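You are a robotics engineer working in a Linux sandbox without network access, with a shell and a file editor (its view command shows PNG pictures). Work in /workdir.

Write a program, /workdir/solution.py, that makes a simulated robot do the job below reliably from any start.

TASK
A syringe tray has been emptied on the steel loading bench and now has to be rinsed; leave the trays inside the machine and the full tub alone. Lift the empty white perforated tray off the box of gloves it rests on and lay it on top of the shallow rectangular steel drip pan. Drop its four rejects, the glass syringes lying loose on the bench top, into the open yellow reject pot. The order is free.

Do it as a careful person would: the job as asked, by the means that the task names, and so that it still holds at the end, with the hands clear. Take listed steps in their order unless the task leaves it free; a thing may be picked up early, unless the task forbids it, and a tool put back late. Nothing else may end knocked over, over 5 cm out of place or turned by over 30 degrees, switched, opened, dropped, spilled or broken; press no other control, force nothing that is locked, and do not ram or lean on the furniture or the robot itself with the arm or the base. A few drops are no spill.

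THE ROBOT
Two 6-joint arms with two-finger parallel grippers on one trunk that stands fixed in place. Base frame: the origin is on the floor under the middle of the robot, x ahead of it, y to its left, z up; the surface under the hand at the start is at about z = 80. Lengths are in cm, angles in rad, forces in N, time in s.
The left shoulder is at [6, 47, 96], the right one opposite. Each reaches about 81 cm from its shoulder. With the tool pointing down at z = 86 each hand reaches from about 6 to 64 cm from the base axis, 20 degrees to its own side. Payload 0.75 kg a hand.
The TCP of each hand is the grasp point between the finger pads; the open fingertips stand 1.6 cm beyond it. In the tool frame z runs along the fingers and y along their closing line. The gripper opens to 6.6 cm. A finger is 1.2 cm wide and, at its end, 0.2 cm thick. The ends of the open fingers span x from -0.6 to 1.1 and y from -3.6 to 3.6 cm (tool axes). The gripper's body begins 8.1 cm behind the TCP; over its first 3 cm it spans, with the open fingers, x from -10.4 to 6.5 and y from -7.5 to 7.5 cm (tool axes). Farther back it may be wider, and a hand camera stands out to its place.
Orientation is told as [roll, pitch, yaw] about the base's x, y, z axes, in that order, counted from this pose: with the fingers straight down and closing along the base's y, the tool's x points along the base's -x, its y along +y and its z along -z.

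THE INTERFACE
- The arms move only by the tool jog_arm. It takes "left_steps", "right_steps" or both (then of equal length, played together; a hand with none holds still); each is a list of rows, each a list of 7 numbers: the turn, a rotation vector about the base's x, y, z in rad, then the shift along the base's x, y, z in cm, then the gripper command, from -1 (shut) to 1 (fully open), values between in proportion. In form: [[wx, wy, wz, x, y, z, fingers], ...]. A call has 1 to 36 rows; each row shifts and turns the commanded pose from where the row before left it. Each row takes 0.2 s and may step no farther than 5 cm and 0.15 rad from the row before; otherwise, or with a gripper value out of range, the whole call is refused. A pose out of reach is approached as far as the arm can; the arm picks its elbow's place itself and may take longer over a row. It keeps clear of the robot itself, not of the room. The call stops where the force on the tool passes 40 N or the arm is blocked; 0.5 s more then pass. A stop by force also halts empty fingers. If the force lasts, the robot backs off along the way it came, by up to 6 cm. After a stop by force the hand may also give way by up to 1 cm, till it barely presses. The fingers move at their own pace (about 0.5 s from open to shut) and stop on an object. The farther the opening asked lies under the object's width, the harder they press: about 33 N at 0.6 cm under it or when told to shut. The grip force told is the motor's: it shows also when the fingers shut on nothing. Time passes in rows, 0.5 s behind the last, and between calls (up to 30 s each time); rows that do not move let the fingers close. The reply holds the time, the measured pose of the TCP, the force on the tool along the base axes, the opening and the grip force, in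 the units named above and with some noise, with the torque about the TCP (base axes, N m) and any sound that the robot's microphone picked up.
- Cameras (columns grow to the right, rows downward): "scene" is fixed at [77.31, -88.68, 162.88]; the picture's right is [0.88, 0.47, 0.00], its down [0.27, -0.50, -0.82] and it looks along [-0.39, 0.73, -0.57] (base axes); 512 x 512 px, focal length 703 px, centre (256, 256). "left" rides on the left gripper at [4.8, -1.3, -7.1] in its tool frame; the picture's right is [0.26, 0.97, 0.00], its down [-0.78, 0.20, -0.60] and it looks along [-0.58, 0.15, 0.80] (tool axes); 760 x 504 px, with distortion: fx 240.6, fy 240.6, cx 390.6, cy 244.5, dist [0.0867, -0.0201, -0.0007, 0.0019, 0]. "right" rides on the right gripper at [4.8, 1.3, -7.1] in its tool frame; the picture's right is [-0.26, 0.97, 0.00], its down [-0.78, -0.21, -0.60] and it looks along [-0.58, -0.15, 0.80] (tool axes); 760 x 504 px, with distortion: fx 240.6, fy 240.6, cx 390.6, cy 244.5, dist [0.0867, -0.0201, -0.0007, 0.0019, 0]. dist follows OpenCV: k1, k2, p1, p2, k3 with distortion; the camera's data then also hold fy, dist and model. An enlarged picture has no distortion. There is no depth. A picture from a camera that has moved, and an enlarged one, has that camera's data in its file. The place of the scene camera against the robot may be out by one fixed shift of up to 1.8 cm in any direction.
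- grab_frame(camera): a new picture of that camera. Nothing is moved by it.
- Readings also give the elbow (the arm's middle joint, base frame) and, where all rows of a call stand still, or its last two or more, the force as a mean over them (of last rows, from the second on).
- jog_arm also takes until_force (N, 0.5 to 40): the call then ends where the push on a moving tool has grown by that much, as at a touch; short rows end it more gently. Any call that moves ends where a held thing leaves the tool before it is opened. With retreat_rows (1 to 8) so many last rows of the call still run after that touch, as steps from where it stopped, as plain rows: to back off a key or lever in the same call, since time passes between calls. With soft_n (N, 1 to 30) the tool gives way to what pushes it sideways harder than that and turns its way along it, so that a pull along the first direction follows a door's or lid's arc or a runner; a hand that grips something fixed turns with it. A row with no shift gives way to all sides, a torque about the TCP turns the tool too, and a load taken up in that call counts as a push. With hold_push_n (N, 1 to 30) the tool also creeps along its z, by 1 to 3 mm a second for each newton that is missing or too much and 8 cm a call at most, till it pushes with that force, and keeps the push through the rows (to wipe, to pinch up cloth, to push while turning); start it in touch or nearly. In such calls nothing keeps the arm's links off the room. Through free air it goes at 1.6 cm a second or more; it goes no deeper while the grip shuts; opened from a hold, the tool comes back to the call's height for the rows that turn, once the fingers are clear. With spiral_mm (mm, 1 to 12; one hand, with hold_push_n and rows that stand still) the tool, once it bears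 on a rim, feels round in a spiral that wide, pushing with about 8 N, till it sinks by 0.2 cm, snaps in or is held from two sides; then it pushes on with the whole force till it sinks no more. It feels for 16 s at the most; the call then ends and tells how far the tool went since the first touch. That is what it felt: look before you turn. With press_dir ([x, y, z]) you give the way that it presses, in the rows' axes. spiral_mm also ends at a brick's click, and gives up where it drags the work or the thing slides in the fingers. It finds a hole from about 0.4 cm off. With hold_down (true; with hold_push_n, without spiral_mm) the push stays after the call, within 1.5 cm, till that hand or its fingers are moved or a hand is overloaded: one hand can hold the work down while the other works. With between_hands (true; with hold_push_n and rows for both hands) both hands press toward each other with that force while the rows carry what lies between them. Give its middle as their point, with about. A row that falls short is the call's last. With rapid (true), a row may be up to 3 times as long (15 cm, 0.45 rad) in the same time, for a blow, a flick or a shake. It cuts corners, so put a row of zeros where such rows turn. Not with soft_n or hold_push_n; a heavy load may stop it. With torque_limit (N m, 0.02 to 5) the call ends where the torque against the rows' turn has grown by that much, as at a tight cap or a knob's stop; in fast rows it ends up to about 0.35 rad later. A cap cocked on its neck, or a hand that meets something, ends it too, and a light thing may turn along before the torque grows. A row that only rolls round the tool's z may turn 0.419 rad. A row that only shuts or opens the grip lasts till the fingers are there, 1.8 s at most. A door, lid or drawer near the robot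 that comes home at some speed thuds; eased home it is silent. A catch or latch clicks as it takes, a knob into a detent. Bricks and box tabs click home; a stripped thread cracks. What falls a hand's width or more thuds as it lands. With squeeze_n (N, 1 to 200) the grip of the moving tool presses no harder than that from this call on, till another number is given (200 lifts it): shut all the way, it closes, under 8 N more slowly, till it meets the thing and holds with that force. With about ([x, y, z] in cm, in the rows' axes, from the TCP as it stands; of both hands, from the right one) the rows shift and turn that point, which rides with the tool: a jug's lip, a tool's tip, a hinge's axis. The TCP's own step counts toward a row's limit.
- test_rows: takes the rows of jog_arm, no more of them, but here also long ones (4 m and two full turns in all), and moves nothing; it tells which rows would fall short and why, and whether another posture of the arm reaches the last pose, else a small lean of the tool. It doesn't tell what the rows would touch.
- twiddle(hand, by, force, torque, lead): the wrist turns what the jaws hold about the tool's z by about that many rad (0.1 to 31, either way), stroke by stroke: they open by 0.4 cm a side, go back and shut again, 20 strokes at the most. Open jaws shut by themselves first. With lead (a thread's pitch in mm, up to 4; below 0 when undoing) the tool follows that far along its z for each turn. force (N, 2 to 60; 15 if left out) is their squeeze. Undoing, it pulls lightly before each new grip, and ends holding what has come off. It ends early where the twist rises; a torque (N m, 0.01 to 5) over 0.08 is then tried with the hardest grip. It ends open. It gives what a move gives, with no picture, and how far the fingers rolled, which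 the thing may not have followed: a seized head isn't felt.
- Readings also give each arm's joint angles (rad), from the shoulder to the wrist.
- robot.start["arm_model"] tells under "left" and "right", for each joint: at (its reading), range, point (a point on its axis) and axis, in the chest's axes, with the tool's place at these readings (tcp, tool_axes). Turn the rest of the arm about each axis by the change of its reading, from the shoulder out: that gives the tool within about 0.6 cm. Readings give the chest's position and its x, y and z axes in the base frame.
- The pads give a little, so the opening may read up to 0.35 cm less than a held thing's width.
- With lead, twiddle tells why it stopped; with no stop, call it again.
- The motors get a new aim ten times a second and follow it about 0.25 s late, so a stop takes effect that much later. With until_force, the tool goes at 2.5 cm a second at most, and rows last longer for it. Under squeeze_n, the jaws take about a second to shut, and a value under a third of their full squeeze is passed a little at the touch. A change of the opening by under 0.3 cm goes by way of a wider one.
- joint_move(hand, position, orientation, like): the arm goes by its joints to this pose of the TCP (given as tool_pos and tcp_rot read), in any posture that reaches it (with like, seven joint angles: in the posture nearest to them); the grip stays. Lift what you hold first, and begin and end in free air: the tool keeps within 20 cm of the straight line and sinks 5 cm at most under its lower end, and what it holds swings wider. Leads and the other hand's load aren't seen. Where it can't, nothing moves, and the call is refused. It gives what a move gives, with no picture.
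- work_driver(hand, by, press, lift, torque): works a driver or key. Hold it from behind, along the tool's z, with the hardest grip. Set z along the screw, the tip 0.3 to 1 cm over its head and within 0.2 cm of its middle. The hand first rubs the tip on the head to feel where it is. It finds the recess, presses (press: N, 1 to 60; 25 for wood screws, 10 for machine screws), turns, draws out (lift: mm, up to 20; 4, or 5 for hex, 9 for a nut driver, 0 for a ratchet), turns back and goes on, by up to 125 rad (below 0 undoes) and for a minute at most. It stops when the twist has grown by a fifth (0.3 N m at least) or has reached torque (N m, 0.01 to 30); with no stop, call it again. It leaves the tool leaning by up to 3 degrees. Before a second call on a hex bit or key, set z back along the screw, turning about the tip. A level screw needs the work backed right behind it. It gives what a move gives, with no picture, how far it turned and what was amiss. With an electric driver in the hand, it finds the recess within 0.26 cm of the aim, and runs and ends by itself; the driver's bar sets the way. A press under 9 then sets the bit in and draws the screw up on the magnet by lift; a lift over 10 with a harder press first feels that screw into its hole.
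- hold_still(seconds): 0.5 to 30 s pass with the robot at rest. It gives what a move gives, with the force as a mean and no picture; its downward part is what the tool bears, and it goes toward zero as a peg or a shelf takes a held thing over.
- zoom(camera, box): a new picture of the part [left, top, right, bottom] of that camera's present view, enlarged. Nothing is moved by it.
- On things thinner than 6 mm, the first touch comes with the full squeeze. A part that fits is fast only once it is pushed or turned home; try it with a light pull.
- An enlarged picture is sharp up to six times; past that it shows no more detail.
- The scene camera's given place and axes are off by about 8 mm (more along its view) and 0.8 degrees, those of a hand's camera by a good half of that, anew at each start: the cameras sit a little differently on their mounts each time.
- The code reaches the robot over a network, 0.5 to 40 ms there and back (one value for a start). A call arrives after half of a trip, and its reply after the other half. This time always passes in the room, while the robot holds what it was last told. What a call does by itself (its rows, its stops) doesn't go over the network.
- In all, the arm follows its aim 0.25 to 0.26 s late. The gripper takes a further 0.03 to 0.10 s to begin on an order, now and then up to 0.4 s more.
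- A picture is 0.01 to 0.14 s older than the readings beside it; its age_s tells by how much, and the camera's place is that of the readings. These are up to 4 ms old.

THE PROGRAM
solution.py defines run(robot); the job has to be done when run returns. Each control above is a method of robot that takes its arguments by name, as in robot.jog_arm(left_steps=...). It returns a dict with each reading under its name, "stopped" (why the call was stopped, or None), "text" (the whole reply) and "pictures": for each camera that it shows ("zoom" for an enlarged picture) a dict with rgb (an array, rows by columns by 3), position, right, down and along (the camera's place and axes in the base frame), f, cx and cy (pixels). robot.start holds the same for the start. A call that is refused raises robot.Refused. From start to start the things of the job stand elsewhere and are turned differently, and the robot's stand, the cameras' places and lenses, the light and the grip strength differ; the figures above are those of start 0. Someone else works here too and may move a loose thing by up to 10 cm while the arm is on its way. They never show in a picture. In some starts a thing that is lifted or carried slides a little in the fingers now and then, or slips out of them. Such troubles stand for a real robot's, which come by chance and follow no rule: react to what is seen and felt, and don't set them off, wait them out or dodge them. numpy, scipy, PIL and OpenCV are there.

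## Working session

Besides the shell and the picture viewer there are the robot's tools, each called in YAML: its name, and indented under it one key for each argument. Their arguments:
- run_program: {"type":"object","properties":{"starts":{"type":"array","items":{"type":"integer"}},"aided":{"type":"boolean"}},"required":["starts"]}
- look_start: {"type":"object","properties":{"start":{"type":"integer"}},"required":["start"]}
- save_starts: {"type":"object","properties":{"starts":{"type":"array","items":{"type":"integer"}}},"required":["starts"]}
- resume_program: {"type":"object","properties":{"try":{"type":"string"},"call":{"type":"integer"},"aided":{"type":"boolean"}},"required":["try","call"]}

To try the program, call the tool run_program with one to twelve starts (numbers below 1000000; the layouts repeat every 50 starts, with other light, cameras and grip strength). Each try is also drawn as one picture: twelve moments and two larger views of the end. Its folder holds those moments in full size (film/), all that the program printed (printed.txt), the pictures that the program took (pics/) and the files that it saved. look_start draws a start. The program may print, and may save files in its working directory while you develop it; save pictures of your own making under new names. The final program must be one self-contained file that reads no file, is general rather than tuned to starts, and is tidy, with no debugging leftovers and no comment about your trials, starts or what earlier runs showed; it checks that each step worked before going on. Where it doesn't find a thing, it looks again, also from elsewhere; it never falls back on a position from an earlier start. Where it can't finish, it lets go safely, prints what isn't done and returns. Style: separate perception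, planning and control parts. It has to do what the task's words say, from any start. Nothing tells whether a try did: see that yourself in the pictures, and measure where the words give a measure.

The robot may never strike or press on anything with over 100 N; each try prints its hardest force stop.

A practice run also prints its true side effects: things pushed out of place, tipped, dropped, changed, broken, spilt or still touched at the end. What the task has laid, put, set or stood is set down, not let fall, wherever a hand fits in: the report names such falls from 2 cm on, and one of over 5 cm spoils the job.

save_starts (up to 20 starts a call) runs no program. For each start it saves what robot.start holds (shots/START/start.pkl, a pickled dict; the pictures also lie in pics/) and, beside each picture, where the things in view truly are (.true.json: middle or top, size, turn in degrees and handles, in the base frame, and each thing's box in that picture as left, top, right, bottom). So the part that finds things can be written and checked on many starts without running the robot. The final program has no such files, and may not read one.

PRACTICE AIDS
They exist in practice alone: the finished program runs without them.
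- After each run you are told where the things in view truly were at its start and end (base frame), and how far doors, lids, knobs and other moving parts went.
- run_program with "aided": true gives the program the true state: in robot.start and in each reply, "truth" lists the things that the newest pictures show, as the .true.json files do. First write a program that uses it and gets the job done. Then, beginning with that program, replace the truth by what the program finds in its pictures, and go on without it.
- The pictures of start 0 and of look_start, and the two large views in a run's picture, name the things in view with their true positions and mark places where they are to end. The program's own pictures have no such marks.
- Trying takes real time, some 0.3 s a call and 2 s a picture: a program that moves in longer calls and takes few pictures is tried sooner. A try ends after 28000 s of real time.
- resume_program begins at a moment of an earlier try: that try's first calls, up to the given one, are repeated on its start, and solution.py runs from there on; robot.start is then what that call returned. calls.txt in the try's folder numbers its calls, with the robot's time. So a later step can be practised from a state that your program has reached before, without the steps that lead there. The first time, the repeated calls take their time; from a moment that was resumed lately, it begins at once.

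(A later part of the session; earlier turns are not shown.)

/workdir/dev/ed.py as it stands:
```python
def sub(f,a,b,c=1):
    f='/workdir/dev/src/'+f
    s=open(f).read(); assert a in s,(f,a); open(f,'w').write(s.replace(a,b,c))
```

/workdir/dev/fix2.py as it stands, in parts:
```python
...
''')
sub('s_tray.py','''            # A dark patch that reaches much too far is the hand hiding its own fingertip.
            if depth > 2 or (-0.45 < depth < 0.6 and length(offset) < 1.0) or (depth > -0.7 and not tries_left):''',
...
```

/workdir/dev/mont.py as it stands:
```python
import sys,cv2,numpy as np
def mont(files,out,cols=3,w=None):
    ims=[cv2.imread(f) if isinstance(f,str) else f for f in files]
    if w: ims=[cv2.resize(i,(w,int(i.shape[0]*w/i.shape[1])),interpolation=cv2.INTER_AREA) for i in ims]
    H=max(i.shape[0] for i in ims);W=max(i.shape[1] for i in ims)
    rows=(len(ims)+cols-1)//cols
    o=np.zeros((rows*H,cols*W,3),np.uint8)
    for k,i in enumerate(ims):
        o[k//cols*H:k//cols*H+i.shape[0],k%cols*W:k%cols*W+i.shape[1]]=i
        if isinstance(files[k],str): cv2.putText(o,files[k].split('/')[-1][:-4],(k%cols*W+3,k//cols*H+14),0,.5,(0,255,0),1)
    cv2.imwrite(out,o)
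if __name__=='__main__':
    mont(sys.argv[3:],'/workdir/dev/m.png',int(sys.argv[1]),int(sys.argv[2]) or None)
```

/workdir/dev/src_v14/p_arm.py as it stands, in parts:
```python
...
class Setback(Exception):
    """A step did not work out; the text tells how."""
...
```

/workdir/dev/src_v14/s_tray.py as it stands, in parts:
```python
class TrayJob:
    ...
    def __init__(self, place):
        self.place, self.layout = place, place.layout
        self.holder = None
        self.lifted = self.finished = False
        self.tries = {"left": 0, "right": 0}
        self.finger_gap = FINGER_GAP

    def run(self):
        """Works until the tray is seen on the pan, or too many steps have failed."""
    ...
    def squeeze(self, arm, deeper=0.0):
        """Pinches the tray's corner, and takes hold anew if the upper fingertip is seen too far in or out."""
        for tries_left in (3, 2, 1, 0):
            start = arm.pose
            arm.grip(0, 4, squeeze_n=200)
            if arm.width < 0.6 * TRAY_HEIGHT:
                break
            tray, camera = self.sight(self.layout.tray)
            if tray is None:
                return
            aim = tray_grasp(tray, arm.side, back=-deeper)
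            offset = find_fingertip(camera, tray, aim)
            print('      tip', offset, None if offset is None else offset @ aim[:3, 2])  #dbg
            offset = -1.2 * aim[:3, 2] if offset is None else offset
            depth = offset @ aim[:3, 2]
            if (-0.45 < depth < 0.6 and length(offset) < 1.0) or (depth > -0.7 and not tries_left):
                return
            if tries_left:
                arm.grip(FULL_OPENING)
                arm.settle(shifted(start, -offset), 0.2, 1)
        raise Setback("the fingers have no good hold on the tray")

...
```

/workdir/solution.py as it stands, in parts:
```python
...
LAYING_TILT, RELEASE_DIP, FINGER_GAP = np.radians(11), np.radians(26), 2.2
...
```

```bash
cd /workdir/dev; cat src/a_geom.py src/b_cam.py src/c_tray.py
```

```text
"""Drops the loose syringes into the reject pot and moves the empty tray from the glove box onto the drip pan.

Perception finds the things in the pictures, planning works out grasps and routes from where they are, and control
moves the arms and checks each step. Lengths are in cm and angles in rad. A pose is a 4 x 4 matrix in the base frame.
"""
import copy
import itertools

import cv2
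import numpy as np
from scipy.optimize import least_squares, minimize
from scipy.spatial import cKDTree
from scipy.spatial.transform import Rotation

# The bench, the stretch of it that is worked on, the (x, z) of the edge of the robot's stand, and the least x of the
# row of tubs at the back.
BENCH_Z = 80.0
WORK_CENTRE, WORK_HALF = np.array([48.0, 0.0]), np.array([32.0, 48.0])
STAND_EDGE, TUBS_X = np.array([17.0, 83.5]), 69.0

# Sizes of the things.
BOX_HALF, BOX_HEIGHT = np.array([10.75, 6.1]), 6.6
PAN_HALF, PAN_HEIGHT = np.array([8.5, 10.0]), 2.8
POT_RADIUS, POT_FOOT_RADIUS, POT_HEIGHT = 5.4, 4.35, 11.7
TRAY_HALF, TRAY_FLANGE, TRAY_HEIGHT = np.array([10.6, 12.0]), np.array([1.17, 1.75]), 1.9
HOLE_GRID, HOLE_PITCH, HOLE_RADIUS = np.array([16, 20]), np.array([1.16, 1.01]), 0.5
SYRINGE_LENGTH, BARREL_WIDTH, SYRINGE_Z = 7.6, 0.67, BENCH_Z + 0.45
REJECTS = 4
ALL_THINGS = ("bench", "stand", "pot", "pan", "box", "tray")
BESIDE_TRAY = ALL_THINGS[:-1]

# The robot. FRAME_DOUBT is how far two cameras may disagree on where a thing stands.
UP = np.array([0.0, 0.0, 1.0])
TOOL_DOWN = np.diag([-1.0, 1.0, -1.0])
FINGER_TIP, FULL_OPENING, EMPTY_WIDTH = 1.6, 6.6, 0.25
WRIST_DOWN, WRIST_UP = np.eye(6)[4], -np.eye(6)[4]
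PARKED = np.array([-0.3, -0.4, 2.2, 0.0, 0.0, 0.0])
FRAME_DOUBT = 6.0

# Handling a syringe. A grasp style is the hand's flip, pitch, lean and swivel against the barrel.
HOVER, HOVER_OPENING, DROP_OPENING = 6.0, 5.6, 2.2
GRASP_STYLES = list(itertools.product((0, np.pi), np.radians([0, -15, 15, -30, 30]),
                                      np.radians([0, -8, 8, -16, 16]), np.radians([0, -15, 15])))

# Handling the tray. The pinch steps lead up to its corner, as (back, up); FINGER_GAP is kept from the pan's wall.
PINCH_DEPTH, PINCH_DIP = 4.9, np.radians(12)
PINCH_STEPS = (8, 8.5), (7.5, 0), (0, 0)
HANDOVER_XY, HANDOVER_Z = np.array([50.0, 0.0]), BENCH_Z + 24
LAYING_TILT, RELEASE_DIP, FINGER_GAP = np.radians(11), np.radians(26), 2.2

# How far from the pan's middle the tray may be laid, toward the hand, and what that costs in planning.
LAYING_OFFSETS = {0.0: 0.0, 0.8: 0.4, 1.6: 0.8, 2.4: 2.4}


# --------------------------------------------------------------------------- geometry

def turn(vector):
    return Rotation.from_rotvec(np.asarray(vector, float)).as_matrix()


def turn_vector(matrix):
    return Rotation.from_matrix(matrix).as_rotvec()


def make_pose(position, axes=np.eye(3)):
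    pose = np.eye(4)
    pose[:3, :3], pose[:3, 3] = axes, position
    return pose


def flat_pose(xy, z, yaw=0.0):
    return make_pose([xy[0], xy[1], z], turn(yaw * UP))


def shifted(pose, shift):
    return make_pose(pose[:3, 3] + shift, pose[:3, :3])


def turned_about(pose, point, vector):
    axes = turn(vector)
    return make_pose(point - axes @ point, axes) @ pose


def transform(pose, points):
    return np.asarray(points, float) @ pose[:3, :3].T + pose[:3, 3]


def inverse(pose):
    return np.linalg.inv(pose)


def length(vector):
    return np.linalg.norm(vector, axis=-1)


def heading(azimuth):
    return np.array([np.cos(azimuth), np.sin(azimuth), 0.0])


def azimuth_of(vector):
    return np.arctan2(vector[1], vector[0])


def wrap(angle, period=2 * np.pi):
    return (angle + period / 2) % period - period / 2


def tilt_of(pose):
    return np.arccos(np.clip(pose[2, 2], -1, 1))


def levelling(normal):
    """The smallest rotation that turns a normal upright."""
    axis = np.cross(normal, UP)
    return turn(axis * np.arctan2(length(axis), normal[2]) / max(length(axis), 1e-9))


def tool_axes(azimuth, dip, roll=0.0):
    """Tool pointing along azimuth, dip under the horizon; at roll 0 its fingers close level."""
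    return turn(azimuth * UP) @ turn([0, dip - np.pi / 2, 0]) @ TOOL_DOWN @ turn(roll * UP)


def pose_gap(start, end):
    """The shift and the rotation vector that lead from one pose to another."""
    return end[:3, 3] - start[:3, 3], turn_vector(end[:3, :3] @ start[:3, :3].T)


def nudged(pose, shift, rotation):
    """A pose shifted, and turned about its own origin."""
    return make_pose(pose[:3, 3] + shift, turn(rotation) @ pose[:3, :3])


# --------------------------------------------------------------------------- perception

class Camera:
    """A picture with the pose and the lens of the camera that took it."""

    def __init__(self, picture):
        self.rgb = np.asarray(picture["rgb"])[..., :3].astype(np.float32)
        u, _, vt = np.linalg.svd(np.array([picture[k] for k in ("right", "down", "along")], float).T)
        self.pose = make_pose(picture["position"], u @ vt)
        self.focal = np.array([picture["f"], picture.get("fy", picture["f"])], float)
        self.centre = np.array([picture["cx"], picture["cy"]], float)
        self.dist = np.array(picture.get("dist", np.zeros(5)), float)
        self.size = np.array(self.rgb.shape[1::-1])
        self.in_view = np.pad(np.ones(self.size[::-1] - 2, np.uint8), 1)

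    def project(self, points):
        """Pixels of points; those behind or far beside the camera get a negative column."""
        local = transform(inverse(self.pose), points)
        depth = np.maximum(local[..., 2], 1e-3)
        x, y = local[..., 0] / depth, local[..., 1] / depth
        beside = x * x + y * y > 3.5
        x, y = np.where(beside, 0, x), np.where(beside, 0, y)
        r2 = x * x + y * y
        k1, k2, p1, p2, k3 = self.dist
        gain = 1 + r2 * (k1 + r2 * (k2 + r2 * k3))
        pixels = np.stack([x * gain + 2 * p1 * x * y + p2 * (r2 + 2 * x * x),
                           y * gain + 2 * p2 * x * y + p1 * (r2 + 2 * y * y)], -1) * self.focal + self.centre
        return np.where(beside[..., None], -1e4, pixels)

    def rays(self, pixels):
        """Unit sight lines through pixels, in the base frame."""
        flat = cv2.undistortPoints(((pixels - self.centre) / self.focal)[:, None], np.eye(3), self.dist)[:, 0]
        rays = np.c_[flat, np.ones(len(flat))] @ self.pose[:3, :3].T
        return rays / length(rays)[:, None]

    def sees(self, points):
        pixels = np.clip(self.project(points), 0, self.size - 1).astype(int)
        return self.in_view[pixels[..., 1], pixels[..., 0]] > 0

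    def behind(self, balls):
        """The same picture, in which nothing counts as seen where balls (x, y, z, radius) stand in front."""
        camera = copy.copy(self)
        camera.in_view = self.in_view.copy()
        radii = balls[:, 3] * self.focal[0] / length(balls[:, :3] - self.pose[:3, 3])
        for (col, row), radius in zip(self.project(balls[:, :3]), radii):
            cv2.circle(camera.in_view, (int(col), int(row)), int(radius), 0, -1)
        return camera

    def sample(self, points, image=None):
        """Values of the picture (or of an image of its size) at a 2-D array of points."""
        pixels = (self.project(points) - 0.5).astype(np.float32)
        return cv2.remap(self.rgb if image is None else image, pixels, None, cv2.INTER_LINEAR,
                         borderMode=cv2.BORDER_REPLICATE)


class PlanView:
    """A picture redrawn on the x-y plane of a pose, at `scale` pixels a cm."""

    def __init__(self, camera, plane, half, scale):
        self.plane, self.scale = plane, scale
        self.half = np.broadcast_to(np.asarray(half, float), 2)
        x, y = np.meshgrid(*[np.arange(-h, h, 1 / scale) for h in self.half])
        self.points = transform(plane, np.stack([x, y, np.zeros_like(x)], -1))
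        self.rgb = camera.sample(self.points)
        self.seen = camera.sees(self.points)
        self.grey = self.rgb.mean(axis=2)

    def blur(self, image, sigma):
        return cv2.GaussianBlur(image, (0, 0), sigma * self.scale)

    def local(self, pixels):
        return np.asarray(pixels, float) / self.scale - self.half

    def world(self, local):
        local = np.atleast_2d(local)
        return transform(self.plane, np.c_[local, np.zeros(len(local))])

    def read(self, image, local):
        """Values of an image of the view's size at a list, or a 2-D array, of local points."""
        pixels = ((np.asarray(local) + self.half) * self.scale).astype(np.float32)
        values = cv2.remap(image, pixels.reshape(-1, pixels.shape[-2], 2), None, cv2.INTER_LINEAR)
        return values.reshape(pixels.shape[:-1])


def climb(score, start, steps):
    """The place near a start where a score is highest; steps are the sizes of the first moves."""
    simplex = start + np.vstack([np.zeros(len(steps)), np.diag(steps)])
    return minimize(lambda place: -score(place), start, method="Nelder-Mead",
                    options=dict(initial_simplex=simplex, xatol=0.015, fatol=1e-3)).x


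def peaks(score, radius, least):
    """Local maxima of an image as (column, row), to a fraction of a pixel, strongest first."""
    top = (score >= cv2.dilate(score, np.ones((2 * radius + 1,) * 2, np.uint8))) & (score > least)
    row, col = np.nonzero(top[1:-1, 1:-1])
    order = np.argsort(-score[row + 1, col + 1])
    row, col = row[order] + 1, col[order] + 1

    def offset(before, after):
        return 0.5 * (after - before) / np.maximum(2 * score[row, col] - before - after, 1e-9)

    return np.c_[col + offset(score[row, col - 1], score[row, col + 1]),
                 row + offset(score[row - 1, col], score[row + 1, col])]


def tray_holes():
    """Grid numbers of the tray's holes: every other node of the grid."""
    nodes = np.indices(HOLE_GRID).reshape(2, -1).T
    return nodes[nodes.sum(axis=1) % 2 == 1]


def hole_places(numbers):
    return np.c_[(numbers - (HOLE_GRID - 1) / 2) * HOLE_PITCH, np.zeros(len(numbers))]


def hole_contrast(view):
    """How much darker each place of a plan view is than the ring around it."""
    core, ring = view.blur(view.grey, 0.25), view.blur(view.grey, 0.6)
    return np.where(view.seen, (ring - core) / (ring + 30), 0).astype(np.float32)


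def grow_lattice(spots, seed, tree):
    """Numbers the spots that continue the staggered grid around a seed; None if there is none."""
    distance, near = tree.query(spots[seed], 5)
    if distance[1] < 1.0 or distance[4] > 2.1:
        return None
    arms = spots[near[1:]] - spots[seed]
    order = np.argsort(np.arctan2(arms[:, 1], arms[:, 0]))
    if length(arms[order[:2]] + arms[order[2:]]).max() > 0.2:
        return None
    members = np.r_[seed, near[1:][order]]
    numbers = np.array([[0, 0], [1, 1], [-1, 1], [-1, -1], [1, -1]], float)
    for _ in range(12):
        if len(members) < 15:
            affine = np.linalg.lstsq(np.c_[spots[members], np.ones(len(members))], numbers, rcond=None)[0]
            mapping = np.vstack([affine.T, [0, 0, 1]])
        else:
            mapping = cv2.findHomography(spots[members], numbers)[0]
        if mapping is None:
            return None
        mapped = cv2.perspectiveTransform(spots[None], mapping)[0]
        diagonal = np.array([[1, 1], [1, -1]])
        nodes = np.round(mapped @ diagonal / 2) @ diagonal
        good = (length(mapped - nodes) < 0.22) & (cKDTree(numbers).query(nodes)[0] < 3.2)
        if good.sum() < 5:
            return None
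        members, numbers = np.nonzero(good)[0], nodes[good]
    return members, numbers


def fit_grid_pose(camera, model, seen, plane):
    """Pose of flat model points, given where their sight lines cross a nearby plane."""
    local = transform(inverse(plane), seen)[:, :2]
    a, b = model[:, :2] - model[:, :2].mean(axis=0), local - local.mean(axis=0)
    yaw = np.arctan2((a[:, 0] * b[:, 1] - a[:, 1] * b[:, 0]).sum(), (a * b).sum())
    start = plane @ flat_pose(local.mean(axis=0) - (turn(yaw * UP) @ model.mean(axis=0))[:2], 0, yaw)
    eye, to_plane = transform(inverse(plane), camera.pose[:3, 3]), inverse(plane) @ start

    def misfit(step):
        rays = transform(to_plane @ make_pose(step[:3], turn(step[3:])), model) - eye
        return (eye[:2] - rays[:, :2] * eye[2] / rays[:, 2:] - local).ravel()

    fit = least_squares(misfit, np.zeros(6), loss="cauchy", f_scale=0.03, x_scale=[1, 1, 1, 0.1, 0.1, 0.1])
    return start @ make_pose(fit.x[:3], turn(fit.x[3:])), np.median(length(fit.fun.reshape(-1, 2)))


def grid_offset(view):
    """The shift by whole holes that lays the tray's grid best over a plan view of a patch of it, and its score."""
    nodes = np.indices(2 * HOLE_GRID).reshape(2, -1).T - HOLE_GRID // 2
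    grey, seen = [view.read(image, hole_places(nodes)[:, :2]).reshape(2 * HOLE_GRID)
                  for image in (view.blur(view.grey, 0.25), view.seen.astype(np.float32))]
    around = np.sort([np.roll(grey, step, axis) for step in (1, -1) for axis in (0, 1)], axis=0)
    # A hole that does not show counts for less where it is dark, as a hand may be in front.
    missing = np.where(around[2] > 0.45 * np.percentile(grey[seen > 0], 90), 0.03, 0.02)
    evidence = seen * (np.clip((around[1] - grey) / (around[1] + 30), -0.03, 0.15) - missing)
    score, *shift = max((evidence[tuple((tray_holes() + HOLE_GRID // 2 + [i, j]).T)].sum(), i, j)
                        for i in range(-7, 8) for j in range(-9, 10) if (i + j) % 2 == 0)
    return shift * HOLE_PITCH, score


def fit_hole_rims(camera, tray, holes):
    """The tray's pose refined by the far rims of some holes, which show even where light glares through them."""
    view = PlanView(camera, tray, TRAY_HALF, 10)
    away = (holes - transform(inverse(tray), camera.pose[:3, 3])).T
    angles = azimuth_of(away)[:, None, None] + np.linspace(-1.3, 1.3, 11)
    arcs = np.stack([np.cos(angles), np.sin(angles)], -1)
    shifts = np.array(list(itertools.product(np.linspace(-0.4, 0.4, 13), repeat=2)))
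    centres = holes[:, None, :2] + shifts
    inner, outer = [view.read(view.grey, centres[:, :, None] + (HOLE_RADIUS + side) * arcs) for side in (-0.12, 0.12)]
    edge = ((outer - inner) / (outer + 30)).mean(axis=-1)
    weights = np.maximum(edge - 0.8 * edge.max(axis=1, keepdims=True), 1e-9)
    found = holes[:, :2] + weights @ shifts / weights.sum(axis=1, keepdims=True)
    return fit_grid_pose(camera, holes, view.world(found), tray)


def locate_grid(camera, view, spots, numbers):
    """Pose of the tray's top face from a numbered patch of its holes; None if the rest does not bear it out."""
    fits = []
    for nodes in (numbers, numbers @ np.array([[0, 1], [-1, 0]])):
        nodes = nodes - nodes[np.argmin(length(nodes - nodes.mean(axis=0)))] + [7, 10]
        pose, misfit = fit_grid_pose(camera, hole_places(nodes), view.world(spots), view.plane)
        fits.append((tilt_of(inverse(view.plane) @ pose) + 3 * misfit, pose))
    view = PlanView(camera, min(fits, key=lambda fit: fit[0])[1], 24, 8)
    shift, score = grid_offset(view)
    holes, spots = hole_places(tray_holes()), view.local(peaks(hole_contrast(view), 4, 0.07))
    distance, nearest = cKDTree(holes[:, :2] + shift).query(spots)
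    good = distance < 0.25
    if good.sum() < 30 or score < 5:
        return None
    holes = holes[nearest[good]]
    rough, _ = fit_grid_pose(camera, holes, view.world(spots[good]), view.plane @ flat_pose(shift, 0))
    pose, misfit = fit_hole_rims(camera, rough, holes)
    return pose if misfit < 0.08 else None


def find_tray(camera, guess, half=20):
    """Pose of the tray's top face (y along its length), sought about the plane of a guess."""
    if transform(inverse(guess), camera.pose[:3, 3])[2] < 1.5:
        return None
    view = PlanView(camera, guess, half, 8)
    spots = view.local(peaks(hole_contrast(view), 4, 0.07))
    if len(spots) < 30:
        return None
    tree, tried = cKDTree(spots), np.zeros(len(spots), bool)
    for seed in np.argsort(length(spots)):
        lattice = None if tried[seed] else grow_lattice(spots, seed, tree)
        if lattice is None or len(lattice[0]) < 25:
            continue
        tried[lattice[0]] = True
        pose = locate_grid(camera, view, spots[lattice[0]], lattice[1])
        if pose is not None:
            return pose @ flat_pose([0, 0], 0, np.pi * (pose[:3, 0] @ guess[:3, 0] < 0))
    return None


def confirm_tray(camera, guess):
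    """Pose of the tray if it is seen turned much as a guess has it; from aslant its grid may also fit crosswise."""
    tray = find_tray(camera, guess)
    return tray if tray is not None and length(pose_gap(guess, tray)[1]) < 0.7 else None


def find_resting_tray(camera):
    """Pose of the tray that lies or leans on the stretch of bench that is worked on; those in the tubs do not count."""
    middle = np.r_[WORK_CENTRE, BENCH_Z + BOX_HEIGHT]
    for lean in ([0, 0, 0], [0.35, 0, 0], [-0.35, 0, 0], [0, 0.35, 0], [0, -0.35, 0]):
        tray = find_tray(camera, make_pose(middle + TRAY_HEIGHT * UP, turn(lean)), WORK_HALF)
        if tray is not None and np.all(np.abs(tray[:3, 3] - middle) < np.r_[WORK_HALF - [8, 0], 9]):
            return tray
    return None


def find_fingertip(camera, tray, expected):
    """How far the dark fingertip on the tray's top face lies from that of an expected tool pose; None if unseen."""
    grasp = inverse(tray) @ expected
    along, tip = heading(azimuth_of(grasp[:3, 2]))[:2], transform(grasp, [0.25, 0, FINGER_TIP])[:2]
    view = PlanView(camera, tray @ flat_pose(tip, 0), 3.0, 10)
    places = transform(inverse(tray), view.points)[..., :2]
    face = ((cKDTree(hole_places(tray_holes())[:, :2]).query(places)[0] > 0.62)
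            & np.all(np.abs(places) < TRAY_HALF - TRAY_FLANGE - 0.5, axis=-1))
    white = np.percentile(PlanView(camera, tray, 8, 5).grey, 75)
    # The notches in the tray's edge are dark too, but narrower than a finger.
    broad = cv2.morphologyEx(np.uint8(view.grey < 0.6 * white), cv2.MORPH_OPEN, cv2.getStructuringElement(cv2.MORPH_ELLIPSE, (7, 7))) > 0
    dark = places[face & broad] - tip
    if len(dark) < 15:
        return None
    depth = np.percentile(dark @ along, 99)
    if depth > 2 or len(dark) > 0.27 * face.sum():
        # The hand hides its own fingertip, so all that is known is that the tip lies no farther in.
        return tray[:3, :2] @ (min(depth, 0) * along)
    end = dark[dark @ along > depth - 0.8].mean(axis=0)
    return tray[:3, :2] @ (end + (depth - end @ along) * along)
```

```bash
cd /workdir/dev; cat > fix5.py <<'EOF'
from ed import sub
sub('c_tray.py', '''    broad = cv2.morphologyEx(np.uint8(view.grey < 0.6 * white), cv2.MORPH_OPEN, cv2.getStructuringElement(cv2.MORPH_ELLIPSE, (7, 7))) > 0
''', '''    disc = cv2.getStructuringElement(cv2.MORPH_ELLIPSE, (7, 7))
    broad = cv2.morphologyEx(np.uint8(view.grey < 0.6 * white), cv2.MORPH_OPEN, disc) > 0
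''')
sub('s_tray.py', '''        self.finger_gap = FINGER_GAP

    def run''', '''        self.poor_holds, self.finger_gap = 0, FINGER_GAP

    def run''')
sub('s_tray.py', '''            if tray is None:
                return
            aim =''', '''            # Where the fingertip keeps looking wrong, the hold is left to be tested by lifting.
            if tray is None or self.poor_holds >= 2:
                return
            aim =''')
sub('s_tray.py', '''        raise Setback("the fingers have no good hold on the tray")''', '''        self.poor_holds += 1
        raise Setback("the fingers have no good hold on the tray")''')
EOF
PYTHONPATH=. python3 fix5.py; ./build.sh final; python3 unused.py; awk 'length>120' ../solution.py; cat src/p_arm.py src/q_place.py src/r_syringes.py
```

```text
1710 ../solution.py
never loaded: ['_']
undefined: set()
no docstring: ['__init__', '__init__', '__init__', '__init__', '__init__', '__init__', '__init__']
# --------------------------------------------------------------------------- control

class Setback(Exception):
    """A step did not work out; the text tells how."""


class Arm:
    """One arm with its gripper and camera. Poses are its readings, put right by the error last measured."""

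    def __init__(self, robot, side, readings):
        self.robot, self.side, self.readings = robot, side, readings
        self.kinematics = Kinematics(robot.start["arm_model"][side], np.array(robot.start["chest position"]))
        self.opening = FULL_OPENING
        self.forget_error()

    @property
    def read_pose(self):
        axes = Rotation.from_euler("xyz", self.readings[f"{self.side}_tcp_rot"]).as_matrix() @ TOOL_DOWN
        return make_pose(self.readings[f"{self.side}_tool_pos"], axes)

    @property
    def pose(self):
        return nudged(self.read_pose, *self.error)

    @property
    def joints(self):
        return np.array(self.readings[f"{self.side}_joint angles"])[Kinematics.JOINTS]

    @property
    def width(self):
        return self.readings[f"{self.side}_gripper_width"]

    @property
    def gripping(self):
        return self.opening == 0

    def forget_error(self):
        self.error = np.zeros(3), np.zeros(3)

    def learn_pose(self, true_pose):
        self.error = pose_gap(self.read_pose, true_pose)

    def as_read(self, pose):
        return nudged(pose, -self.error[0], -self.error[1])

    def look(self):
        camera = Camera(self.robot.grab_frame(camera=self.side)["pictures"][self.side])
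        camera.pose = self.pose @ inverse(self.read_pose) @ camera.pose
        return camera

    def jog(self, moves, **options):
        """Plays (rotation, shift, opening) rows; raises a Setback where the arm is stopped or falls short."""
        for first in range(0, len(moves), 36):
            batch = moves[first:first + 36]
            rows = [[*map(float, rotation), *map(float, shift), float(2 * opening / FULL_OPENING - 1)]
                    for rotation, shift, opening in batch]
            reply = self.robot.jog_arm(**{f"{self.side}_steps": rows}, **options)
            self.readings.update(reply)
            self.opening = batch[-1][2]
            trace_call(self, reply, len(rows), options)  #dbg
            if reply["stopped"] or ("out of reach" in reply["text"] and np.any(np.array(rows)[:, :6])):
                raise Setback(f"the {self.side} arm was held up: {reply['stopped'] or 'out of reach'}")

    def follow(self, poses, pace=2.0, openings=None, **options):
        """Moves through poses in straight lines, at about `pace` cm a row."""
        moves, last = [], self.pose
        for pose, opening in zip(poses, [self.opening] * len(poses) if openings is None else openings):
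            shift, rotation = pose_gap(last, pose)
            count = int(max(length(shift), 30 * length(rotation)) / pace) + 1
            moves += [(rotation / count, shift / count, opening)] * count
            last = pose
        self.jog(moves + [(np.zeros(3), np.zeros(3), moves[-1][2])], **options)

    def settle(self, pose, tolerance=0.25, pace=1.5):
        """Moves to a pose and takes up what the soft joints leave over."""
        for _ in range(4):
            shift, rotation = pose_gap(self.pose, pose)
            if length(shift) < tolerance and length(rotation) < 0.12 * tolerance:
                break
            self.follow([pose], pace)

    def grip(self, opening, rows=3, **options):
        self.jog([(np.zeros(3), np.zeros(3), opening)] * rows, **options)

    def rise_to(self, height):
        """Raises the arm at the shoulder until the tool is at a height."""
        joints, poses = self.joints, []
        while self.kinematics.pose(joints)[2, 3] < height and len(poses) < 15:
            joints = joints - 0.04 * np.eye(6)[1]
            poses.append(nudged(self.kinematics.pose(joints), *self.error))
        if poses:
            self.follow(poses, 2.5)

    def travel_to(self, goal, layout, names, load=None, pace=4.0):
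        """Moves by the joints to a posture, over the named things."""
        points = finger_points(self.opening) if load is None else np.vstack([finger_points(self.opening), load])
        route = plan_route(self.kinematics, layout, self.joints, goal, points, names) or [goal]
        self.follow([nudged(self.kinematics.pose(joints), *self.error) for joints in route], pace)

    def travel(self, pose, layout, names, load=None, pace=4.0):
        """Moves to a pose over the named things, keeping the way that the wrist is bent."""
        goal = self.kinematics.solve(self.as_read(pose), self.joints, -0.1)
        if goal is None:
            raise Setback(f"the {self.side} arm cannot reach {np.round(pose[:3, 3])}")
        self.travel_to(goal, layout, names, load, pace)

    def park(self, layout, wrist=None):
        """Moves out to the arm's own side; there the wrist is bent over the other way if that is asked for."""
        self.forget_error()
        bent = WRIST_DOWN if self.joints[4] > 0 else WRIST_UP
        if np.abs(PARKED + 0.5 * bent - self.joints).max() > 0.2:
            self.travel_to(PARKED + 0.5 * bent, layout, ALL_THINGS)
        if wrist is not None and wrist[4] * self.joints[4] < 0:
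            goal, like = PARKED + 0.5 * wrist, np.zeros(7)
            like[Kinematics.JOINTS] = goal
            pose = self.kinematics.pose(goal)
            angles = Rotation.from_matrix(pose[:3, :3] @ TOOL_DOWN).as_euler("xyz")
            self.readings.update(self.robot.joint_move(hand=self.side, position=pose[:3, 3].tolist(),
                                                       orientation=angles.tolist(), like=like.tolist()))
            trace_call(self, self.readings, 0, "joint_move")  #dbg


class Workplace:
    """The arms, the fixed camera and what is known of the things on the bench."""

    def __init__(self, robot):
        self.robot = robot
        readings = dict(robot.start)
        self.arms = {side: Arm(robot, side, readings) for side in ("right", "left")}
        self.layout = Layout()
        self.scene = Camera(robot.start["pictures"]["scene"])
        self.scene_fix = np.eye(4)

    def other(self, arm):
        return self.arms["left" if arm.side == "right" else "right"]

    def park_free_arms(self):
        for arm in self.arms.values():
            if not arm.gripping:
                arm.park(self.layout)

    def overview(self, centre=None, radius=0):
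        """A picture from the fixed camera, whole or enlarged around a point."""
        if centre is None:
            camera = Camera(self.robot.grab_frame(camera="scene")["pictures"]["scene"])
        else:
            seen_at = transform(inverse(self.scene_fix), centre)
            half = radius * self.scene.focal[0] / length(seen_at - self.scene.pose[:3, 3])
            half = int(min(half, self.scene.size.min() / 2 - 1))
            col, row = np.clip(self.scene.project(seen_at), half, self.scene.size - 1 - half).astype(int).tolist()
            box = [col - half, row - half, col + half, row + half]
            camera = Camera(self.robot.zoom(camera="scene", box=box)["pictures"]["zoom"])
        camera.pose = self.scene_fix @ camera.pose
        return camera

    def unobstructed(self, camera):
        """A picture without what the tray and the arms hide; a hand's own arm is behind its camera."""
        arms = [arm for arm in self.arms.values() if length(arm.pose[:3, 3] - camera.pose[:3, 3]) > 12]
        covers = [arm_balls(arm.kinematics, arm.joints, arm.error[0]) for arm in arms]
        return camera.behind(np.vstack([tray_balls(self.layout.tray), *covers]))

    def hand_views(self):
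        """Pictures of the bench from one place after another, by each hand that is free, with that arm."""
        for arm in self.arms.values():
            if arm.gripping:
                continue
            if not self.other(arm).gripping:
                self.other(arm).park(self.layout)
            if arm.joints[4] < 0:
                arm.park(self.layout, WRIST_DOWN)
            for pose in lookouts(arm.side):
                arm.forget_error()
                arm.opening = FULL_OPENING
                if self.attempt(arm.travel, pose, self.layout, ALL_THINGS):
                    yield arm, self.look_by_pot(arm)

    def look_by_pot(self, arm):
        """A picture from a hand; if the pot is in it, its place puts the camera and the arm's pose right."""
        camera = arm.look()
        self.pot_has_moved()
        pot = find_pot(camera, 1.0)
        show("pot in survey", pot)  #dbg
        known = self.layout.pot
        if pot is not None and known is not None and length(pot[:2, 3] - known[:2, 3]) < FRAME_DOUBT:
            offset = (known - pot)[:3, 3] * [1, 1, 0]
            camera.pose = shifted(camera.pose, offset)
            arm.learn_pose(shifted(arm.pose, offset))
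        return camera

    def search(self, name, finder):
        """What a finder sees in the fixed camera, there with the arms out of the way, or else from the hands."""
        def cameras():
            yield self.overview()
            self.park_free_arms()
            yield self.overview()
            yield from (camera for _, camera in self.hand_views())

        for camera in cameras():
            found = finder(camera)
            show(name, found)  #dbg
            if found is not None:
                return found
        raise Setback(f"the {name} is nowhere to be seen")

    def find_tray(self):
        """Finds the resting tray, and tells whether the fixed camera has it in view."""
        tray = self.search("tray", find_resting_tray)
        closer = find_tray(self.overview(tray[:3, 3], 18), tray)
        self.layout.tray = tray if closer is None else closer
        return closer is not None

    def find_pan(self):
        self.layout.pan = self.search("pan", lambda camera: find_pan(self.unobstructed(camera)))

    def find_pot(self):
        self.layout.pot = self.search("pot", lambda camera: find_pot(camera, float(camera.dist.any())))

    def pot_has_moved(self):
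        """Follows the pot in the fixed camera."""
        pot, before = find_pot(self.overview()), self.layout.pot
        show("pot", pot)  #dbg
        if pot is None or (before is not None and length(pot[:3, 3] - before[:3, 3]) < 1.5):
            return False
        self.layout.pot = pot
        return True

    def survey_tray(self):
        """Finds the tray on its box; that it lies level at a known height puts the fixed camera right."""
        in_fixed_camera = self.find_tray()
        seen = self.layout.tray
        level = make_pose(np.r_[seen[:2, 3], BENCH_Z + BOX_HEIGHT + TRAY_HEIGHT], levelling(seen[:3, 2]) @ seen[:3, :3])
        if in_fixed_camera:
            self.scene_fix = level @ inverse(seen) @ self.scene_fix
        self.layout.tray, self.layout.box = level, shifted(level, -TRAY_HEIGHT * UP)

    def attempt(self, step, *args, **options):
        """Runs a step and tells whether it worked out, and if not, why."""
        try:
            step(*args, **options)
        except (Setback, self.robot.Refused) as setback:
            print(f"Setback: {setback}")
            return False
        return True


class SyringeJob:
    """Brings the loose syringes from the bench into the reject pot."""

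    def __init__(self, place):
        self.place, self.layout = place, place.layout
        self.done = 0
        self.bench_clear = False
        self.failures = []
        self.holder = self.held = self.pickup = None
        self.errors_at_pot = {side: np.zeros(3) for side in place.arms}

    @property
    def finished(self):
        return self.bench_clear and self.done >= REJECTS

    def run(self):
        """Works until no loose syringe is to be seen, or too many steps have failed."""
        self.bench_clear, self.failures = False, []
        for _ in range(5 * REJECTS):
            if not self.place.attempt(self.next_step):
                self.place.attempt(self.back_off)
            if self.bench_clear:
                break
        for _ in range(3):
            if self.holder is not None:
                self.place.attempt(self.put_down)

    def next_step(self):
        """Brings one syringe into the pot, or nearer to it."""
        if self.layout.pot is None:
            self.place.find_pot()
        if self.holder is None:
            syringes = self.survey()
            if not syringes:
                self.bench_clear = True
                return
            relay = self.take_one(syringes)
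            if relay is not None:
                self.put_down(relay)
                return
        self.drop()

    def back_off(self):
        for arm in self.place.arms.values():
            arm.rise_to(BENCH_Z + POT_HEIGHT + 6)

    def failed_styles(self, syringe):
        return [style for spot, style in self.failures if length(syringe[:3, 3] - spot) < 2.5]

    def survey(self):
        """The loose syringes in the first view that shows any; one view will do when all are accounted for."""
        for arm, camera in itertools.islice(self.place.hand_views(), 1 if self.done >= REJECTS else None):
            syringes = [syringe for syringe in find_syringes(camera, arm.pose[:2, 3] + [4, 0], (16, 22))
                        if self.layout.lies_open(syringe[:3, 3], camera.pose[:3, 3])
                        and len(self.failed_styles(syringe)) < 4]
            if syringes:
                return syringes
        return []

    def drop_plan(self, arm, held):
        """An arm's way into the pot, allowing for the error that it was last found to have there."""
        layout = copy.copy(self.layout)
        layout.pot = shifted(layout.pot, -self.errors_at_pot[arm.side])
        return plan_drop(arm.kinematics, layout, held)

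    def choose(self, syringes):
        """The arm, syringe, style and opening to go on with, and a shift to the other arm if the pot is too far."""
        def reaches_pot(arm, syringe, style):
            return self.drop_plan(arm, inverse(syringe_grasp(syringe, style)) @ syringe) is not None

        options = []
        for arm in self.place.arms.values():
            for syringe in syringes:
                others, failed = [other for other in syringes if other is not syringe], self.failed_styles(syringe)
                grasp = plan_syringe_grasp(arm.kinematics, self.layout, syringe, others, failed=failed)
                if grasp is not None:
                    options.append((grasp[0], arm, syringe, *grasp[1:], others))
            options.sort(key=lambda option: option[0])
            for cost, taker, syringe, style, opening, _ in options:
                if cost < 3 and reaches_pot(taker, syringe, style):
                    return taker, syringe, style, opening, None
        for _, arm, syringe, style, opening, others in options:
            if reaches_pot(arm, syringe, style):
                return arm, syringe, style, opening, None
            relay = plan_relay(arm.kinematics, self.place.other(arm).kinematics, self.layout, syringe, style, others)
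            if relay is not None:
                return arm, syringe, style, opening, relay
        self.failures += [(syringe[:3, 3], GRASP_STYLES[0]) for syringe in syringes] * 2
        raise Setback("no arm can get at the syringes in view")

    def take_one(self, syringes):
        """Picks up a syringe; returns the shift by which it is to be moved for the other arm, if any."""
        arm, syringe, style, opening, relay = self.choose(syringes)
        print("   take", arm.side, syringe[:2, 3], np.degrees(style), opening, relay)  #dbg
        self.failures.append((syringe[:3, 3], style))
        self.place.other(arm).park(self.layout)
        if arm.joints[4] < 0:
            arm.park(self.layout, WRIST_DOWN)
        arm.opening = HOVER_OPENING
        arm.travel(backed(syringe_grasp(syringe, style), HOVER), self.layout, ALL_THINGS)
        if self.place.pot_has_moved():
            raise Setback("the pot has been moved")
        for height, reach in ((2.0, 4.0), (0.8, 1.5)):
            syringe = track_syringe(arm.look(), syringe, reach)
            if syringe is None:
                raise Setback("the syringe is not where it was seen")
            arm.opening = opening
            arm.settle(backed(syringe_grasp(syringe, style), height), 0.3)
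        arm.grip(opening, 9, hold_push_n=3)
        arm.look()  #dbg
        arm.grip(1.6, 4, hold_push_n=3)
        arm.grip(0, 6, squeeze_n=15)
        if not EMPTY_WIDTH < arm.width < BARREL_WIDTH + 0.35:
            arm.grip(DROP_OPENING)
            raise Setback("the fingers have not closed on the syringe's barrel")
        self.holder, self.pickup = arm, (arm.pose, arm.error)
        self.held = inverse(syringe_grasp(syringe, style)) @ syringe
        arm.follow([backed(arm.pose, HOVER)], 1.5)
        arm.look()  #dbg
        self.check_hold()
        self.failures.pop()
        return relay

    def check_hold(self):
        if self.holder.width < EMPTY_WIDTH:
            arm, self.holder = self.holder, None
            arm.grip(DROP_OPENING)
            raise Setback("there is no syringe between the fingers")

    def put_down(self, shift=np.zeros(3)):
        """Lays the held syringe on the bench, where it was picked up or at a shift from there."""
        arm = self.holder
        rest, arm.error = shifted(self.pickup[0], shift), self.pickup[1]
        arm.travel(backed(rest, HOVER), self.layout, ALL_THINGS, transform(self.held, SYRINGE_BODY), 2.5)
        self.check_hold()
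        arm.settle(backed(rest, 1.0), 0.3)
        arm.grip(0, 9, hold_push_n=2)
        arm.grip(DROP_OPENING, 4)
        self.holder = None
        arm.follow([backed(arm.pose, HOVER)], 1.5)

    def aim_at_pot(self, arm):
        """Corrects the arm's pose by the pot as its camera sees it; False if it does not see it."""
        pot = find_pot(arm.look(), 1.0)
        show("pot in hand", pot)  #dbg
        if self.place.pot_has_moved():
            raise Setback("the pot has been moved")
        if pot is not None and length(pot[:3, 3] - self.layout.pot[:3, 3]) > FRAME_DOUBT:
            self.layout.pot = flat_pose(pot[:2, 3], BENCH_Z + POT_HEIGHT)
            raise Setback("the pot is not where it was seen")
        if pot is not None:
            arm.learn_pose(shifted(arm.pose, (self.layout.pot - pot)[:3, 3]))
            self.errors_at_pot[arm.side] = arm.error[0]
        return pot is not None

    def drop(self):
        """Carries the held syringe over the pot and lets go of it there."""
        arm = self.holder
        self.check_hold()
        arm.error = self.errors_at_pot[arm.side], np.zeros(3)
        plan = self.drop_plan(arm, self.held)
        if plan is None:
            self.put_down()
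            raise Setback(f"the pot is out of the {arm.side} arm's reach")
        print("   drop", plan)  #dbg
        view, above, release = drop_poses(self.layout.pot, self.held, plan[1])
        arm.rise_to(BENCH_Z + POT_HEIGHT + 5)
        arm.travel(view, self.layout, ALL_THINGS, transform(self.held, SYRINGE_BODY), 3)
        self.check_hold()
        if not self.aim_at_pot(arm):
            arm.follow([backed(view, 5)])
            if not self.aim_at_pot(arm):
                self.put_down()
                self.place.find_pot()
                raise Setback(f"the {arm.side} hand's camera does not see the pot")
        if arm.kinematics.trace([arm.as_read(above), arm.as_read(release)], arm.joints, -0.03) is None:
            raise Setback(f"the pot is farther from the {arm.side} arm than it seemed")
        arm.settle(above, 0.4)
        self.aim_at_pot(arm)
        self.check_hold()
        arm.settle(release, 0.4)
        self.place.overview(release[:3, 3], 15)  #dbg
        if not self.place.attempt(arm.grip, DROP_OPENING, 4) and arm.width < BARREL_WIDTH + 0.35:
            arm.grip(0)
            raise Setback("the fingers have not opened")
        self.holder = None
        self.done += 1
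        arm.follow([above, view], 2.5)
```

```bash
cd /workdir/dev; cat chk21.py; python3 chk21.py ../runs/039_start5046 181_zoom; ls ../runs/039_start5046/pics | tail -40
```

```text
import json,sys,glob,numpy as np,cv2
sys.path.insert(0,'/workdir')
sys.dont_write_bytecode=True
from solution import *
np.set_printoptions(precision=2,suppress=True)
D=sys.argv[1]+'/pics/'
def cam(n):
    j=json.load(open(D+n+'.json')); j['rgb']=cv2.imread(D+n+'.png')[...,::-1]; return j
j=cam('001_scene'); print({k:v for k,v in j.items() if k!='rgb'})
t=find_resting_tray(Camera(j)); seen=find_tray(Camera(cam('002_zoom')),t)
print('whole',t[:3,3],t[:3,2]); print('zoom',seen[:3,3],seen[:3,2]*57.3)
level = make_pose(np.r_[seen[:2, 3], BENCH_Z + BOX_HEIGHT + TRAY_HEIGHT], levelling(seen[:3, 2]) @ seen[:3, :3])
fix=level@inverse(seen)
c=Camera(cam('004_scene'));c.pose=fix@c.pose;pan=find_pan(c);print('pan',pan[:3,3],np.degrees(azimuth_of(pan[:3,0])))
for n in sys.argv[2:]:
    c=Camera(cam(n));c.pose=fix@c.pose
    s=find_tray(c,shifted(pan,2*UP))
    if s is None: s=find_resting_tray(c)
    print(n,None if s is None else (s[:3,3],s[:3,2]*57.3,round(tilt_of(s),3),round(np.degrees(azimuth_of(s[:3,0])))))
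{'position': [105.12, 46.72, 199.64], 'right': [-0.5933, 0.805, 0.0], 'down': [0.6225, 0.4588, -0.6341], 'along': [-0.5104, -0.3762, -0.7733], 'f': 703.4, 'cx': 256.0, 'cy': 256.0, 'age_s': 0.132}
whole [48.89 21.09 89.92] [0.03 0.01 1.  ]
zoom [48.89 21.1  90.08] [ 1.89  0.64 57.27]
pan [ 56.77 -17.82  82.8 ] 174.69690240154816
181_zoom (array([ 56.03, -18.62,  88.14]), array([-6.67, 14.1 , 55.14]), np.float64(0.276), -167)
136_left.json
136_left.png
142_zoom.json
142_zoom.png
145_zoom.json
145_zoom.png
147_zoom.json
147_zoom.png
149_zoom.json
149_zoom.png
153_zoom.json
153_zoom.png
154_scene.json
154_scene.png
155_right.json
155_right.png
161_zoom.json
161_zoom.png
166_zoom.json
166_zoom.png
170_zoom.json
170_zoom.png
173_zoom.json
173_zoom.png
174_scene.json
174_scene.png
175_scene.json
175_scene.png
177_zoom.json
177_zoom.png
179_zoom.json
179_zoom.png
181_zoom.json
181_zoom.png
187_zoom.json
187_zoom.png
193_scene.json
193_scene.png
194_zoom.json
194_zoom.png
```

```bash
cd /workdir/dev; python3 chk21.py ../runs/039_start5046 173_zoom 177_zoom 179_zoom 181_zoom 187_zoom 194_zoom; P=../runs/039_start5046/pics; python3 mont.py 3 500 $P/173_zoom.png $P/177_zoom.png $P/179_zoom.png $P/181_zoom.png $P/187_zoom.png $P/194_zoom.png; sed -n '170,200p' ../runs/039_start5046/calls.txt | cut -c1-220; cat ../runs/039_start5046/printed.txt
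```

```text
{'position': [105.12, 46.72, 199.64], 'right': [-0.5933, 0.805, 0.0], 'down': [0.6225, 0.4588, -0.6341], 'along': [-0.5104, -0.3762, -0.7733], 'f': 703.4, 'cx': 256.0, 'cy': 256.0, 'age_s': 0.132}
whole [48.89 21.09 89.92] [0.03 0.01 1.  ]
zoom [48.89 21.1  90.08] [ 1.89  0.64 57.27]
pan [ 56.77 -17.82  82.8 ] 174.69690240154816
173_zoom (array([ 56.89, -18.74,  97.5 ]), array([ 6.9 , 10.08, 55.98]), np.float64(0.215), -170)
177_zoom (array([ 56.08, -18.43,  91.62]), array([ 5.43,  9.24, 56.29]), np.float64(0.188), -168)
179_zoom (array([ 56.14, -18.45,  89.73]), array([-1.66, 11.16, 56.18]), np.float64(0.198), -168)
181_zoom (array([ 56.03, -18.62,  88.14]), array([-6.67, 14.1 , 55.14]), np.float64(0.276), -167)
187_zoom (array([ 55.65, -17.93,  84.78]), array([-0.13,  0.05, 57.3 ]), np.float64(0.002), -160)
194_zoom (array([ 55.65, -17.92,  84.79]), array([-0.13,  0.03, 57.3 ]), np.float64(0.002), -160)
Done.
```

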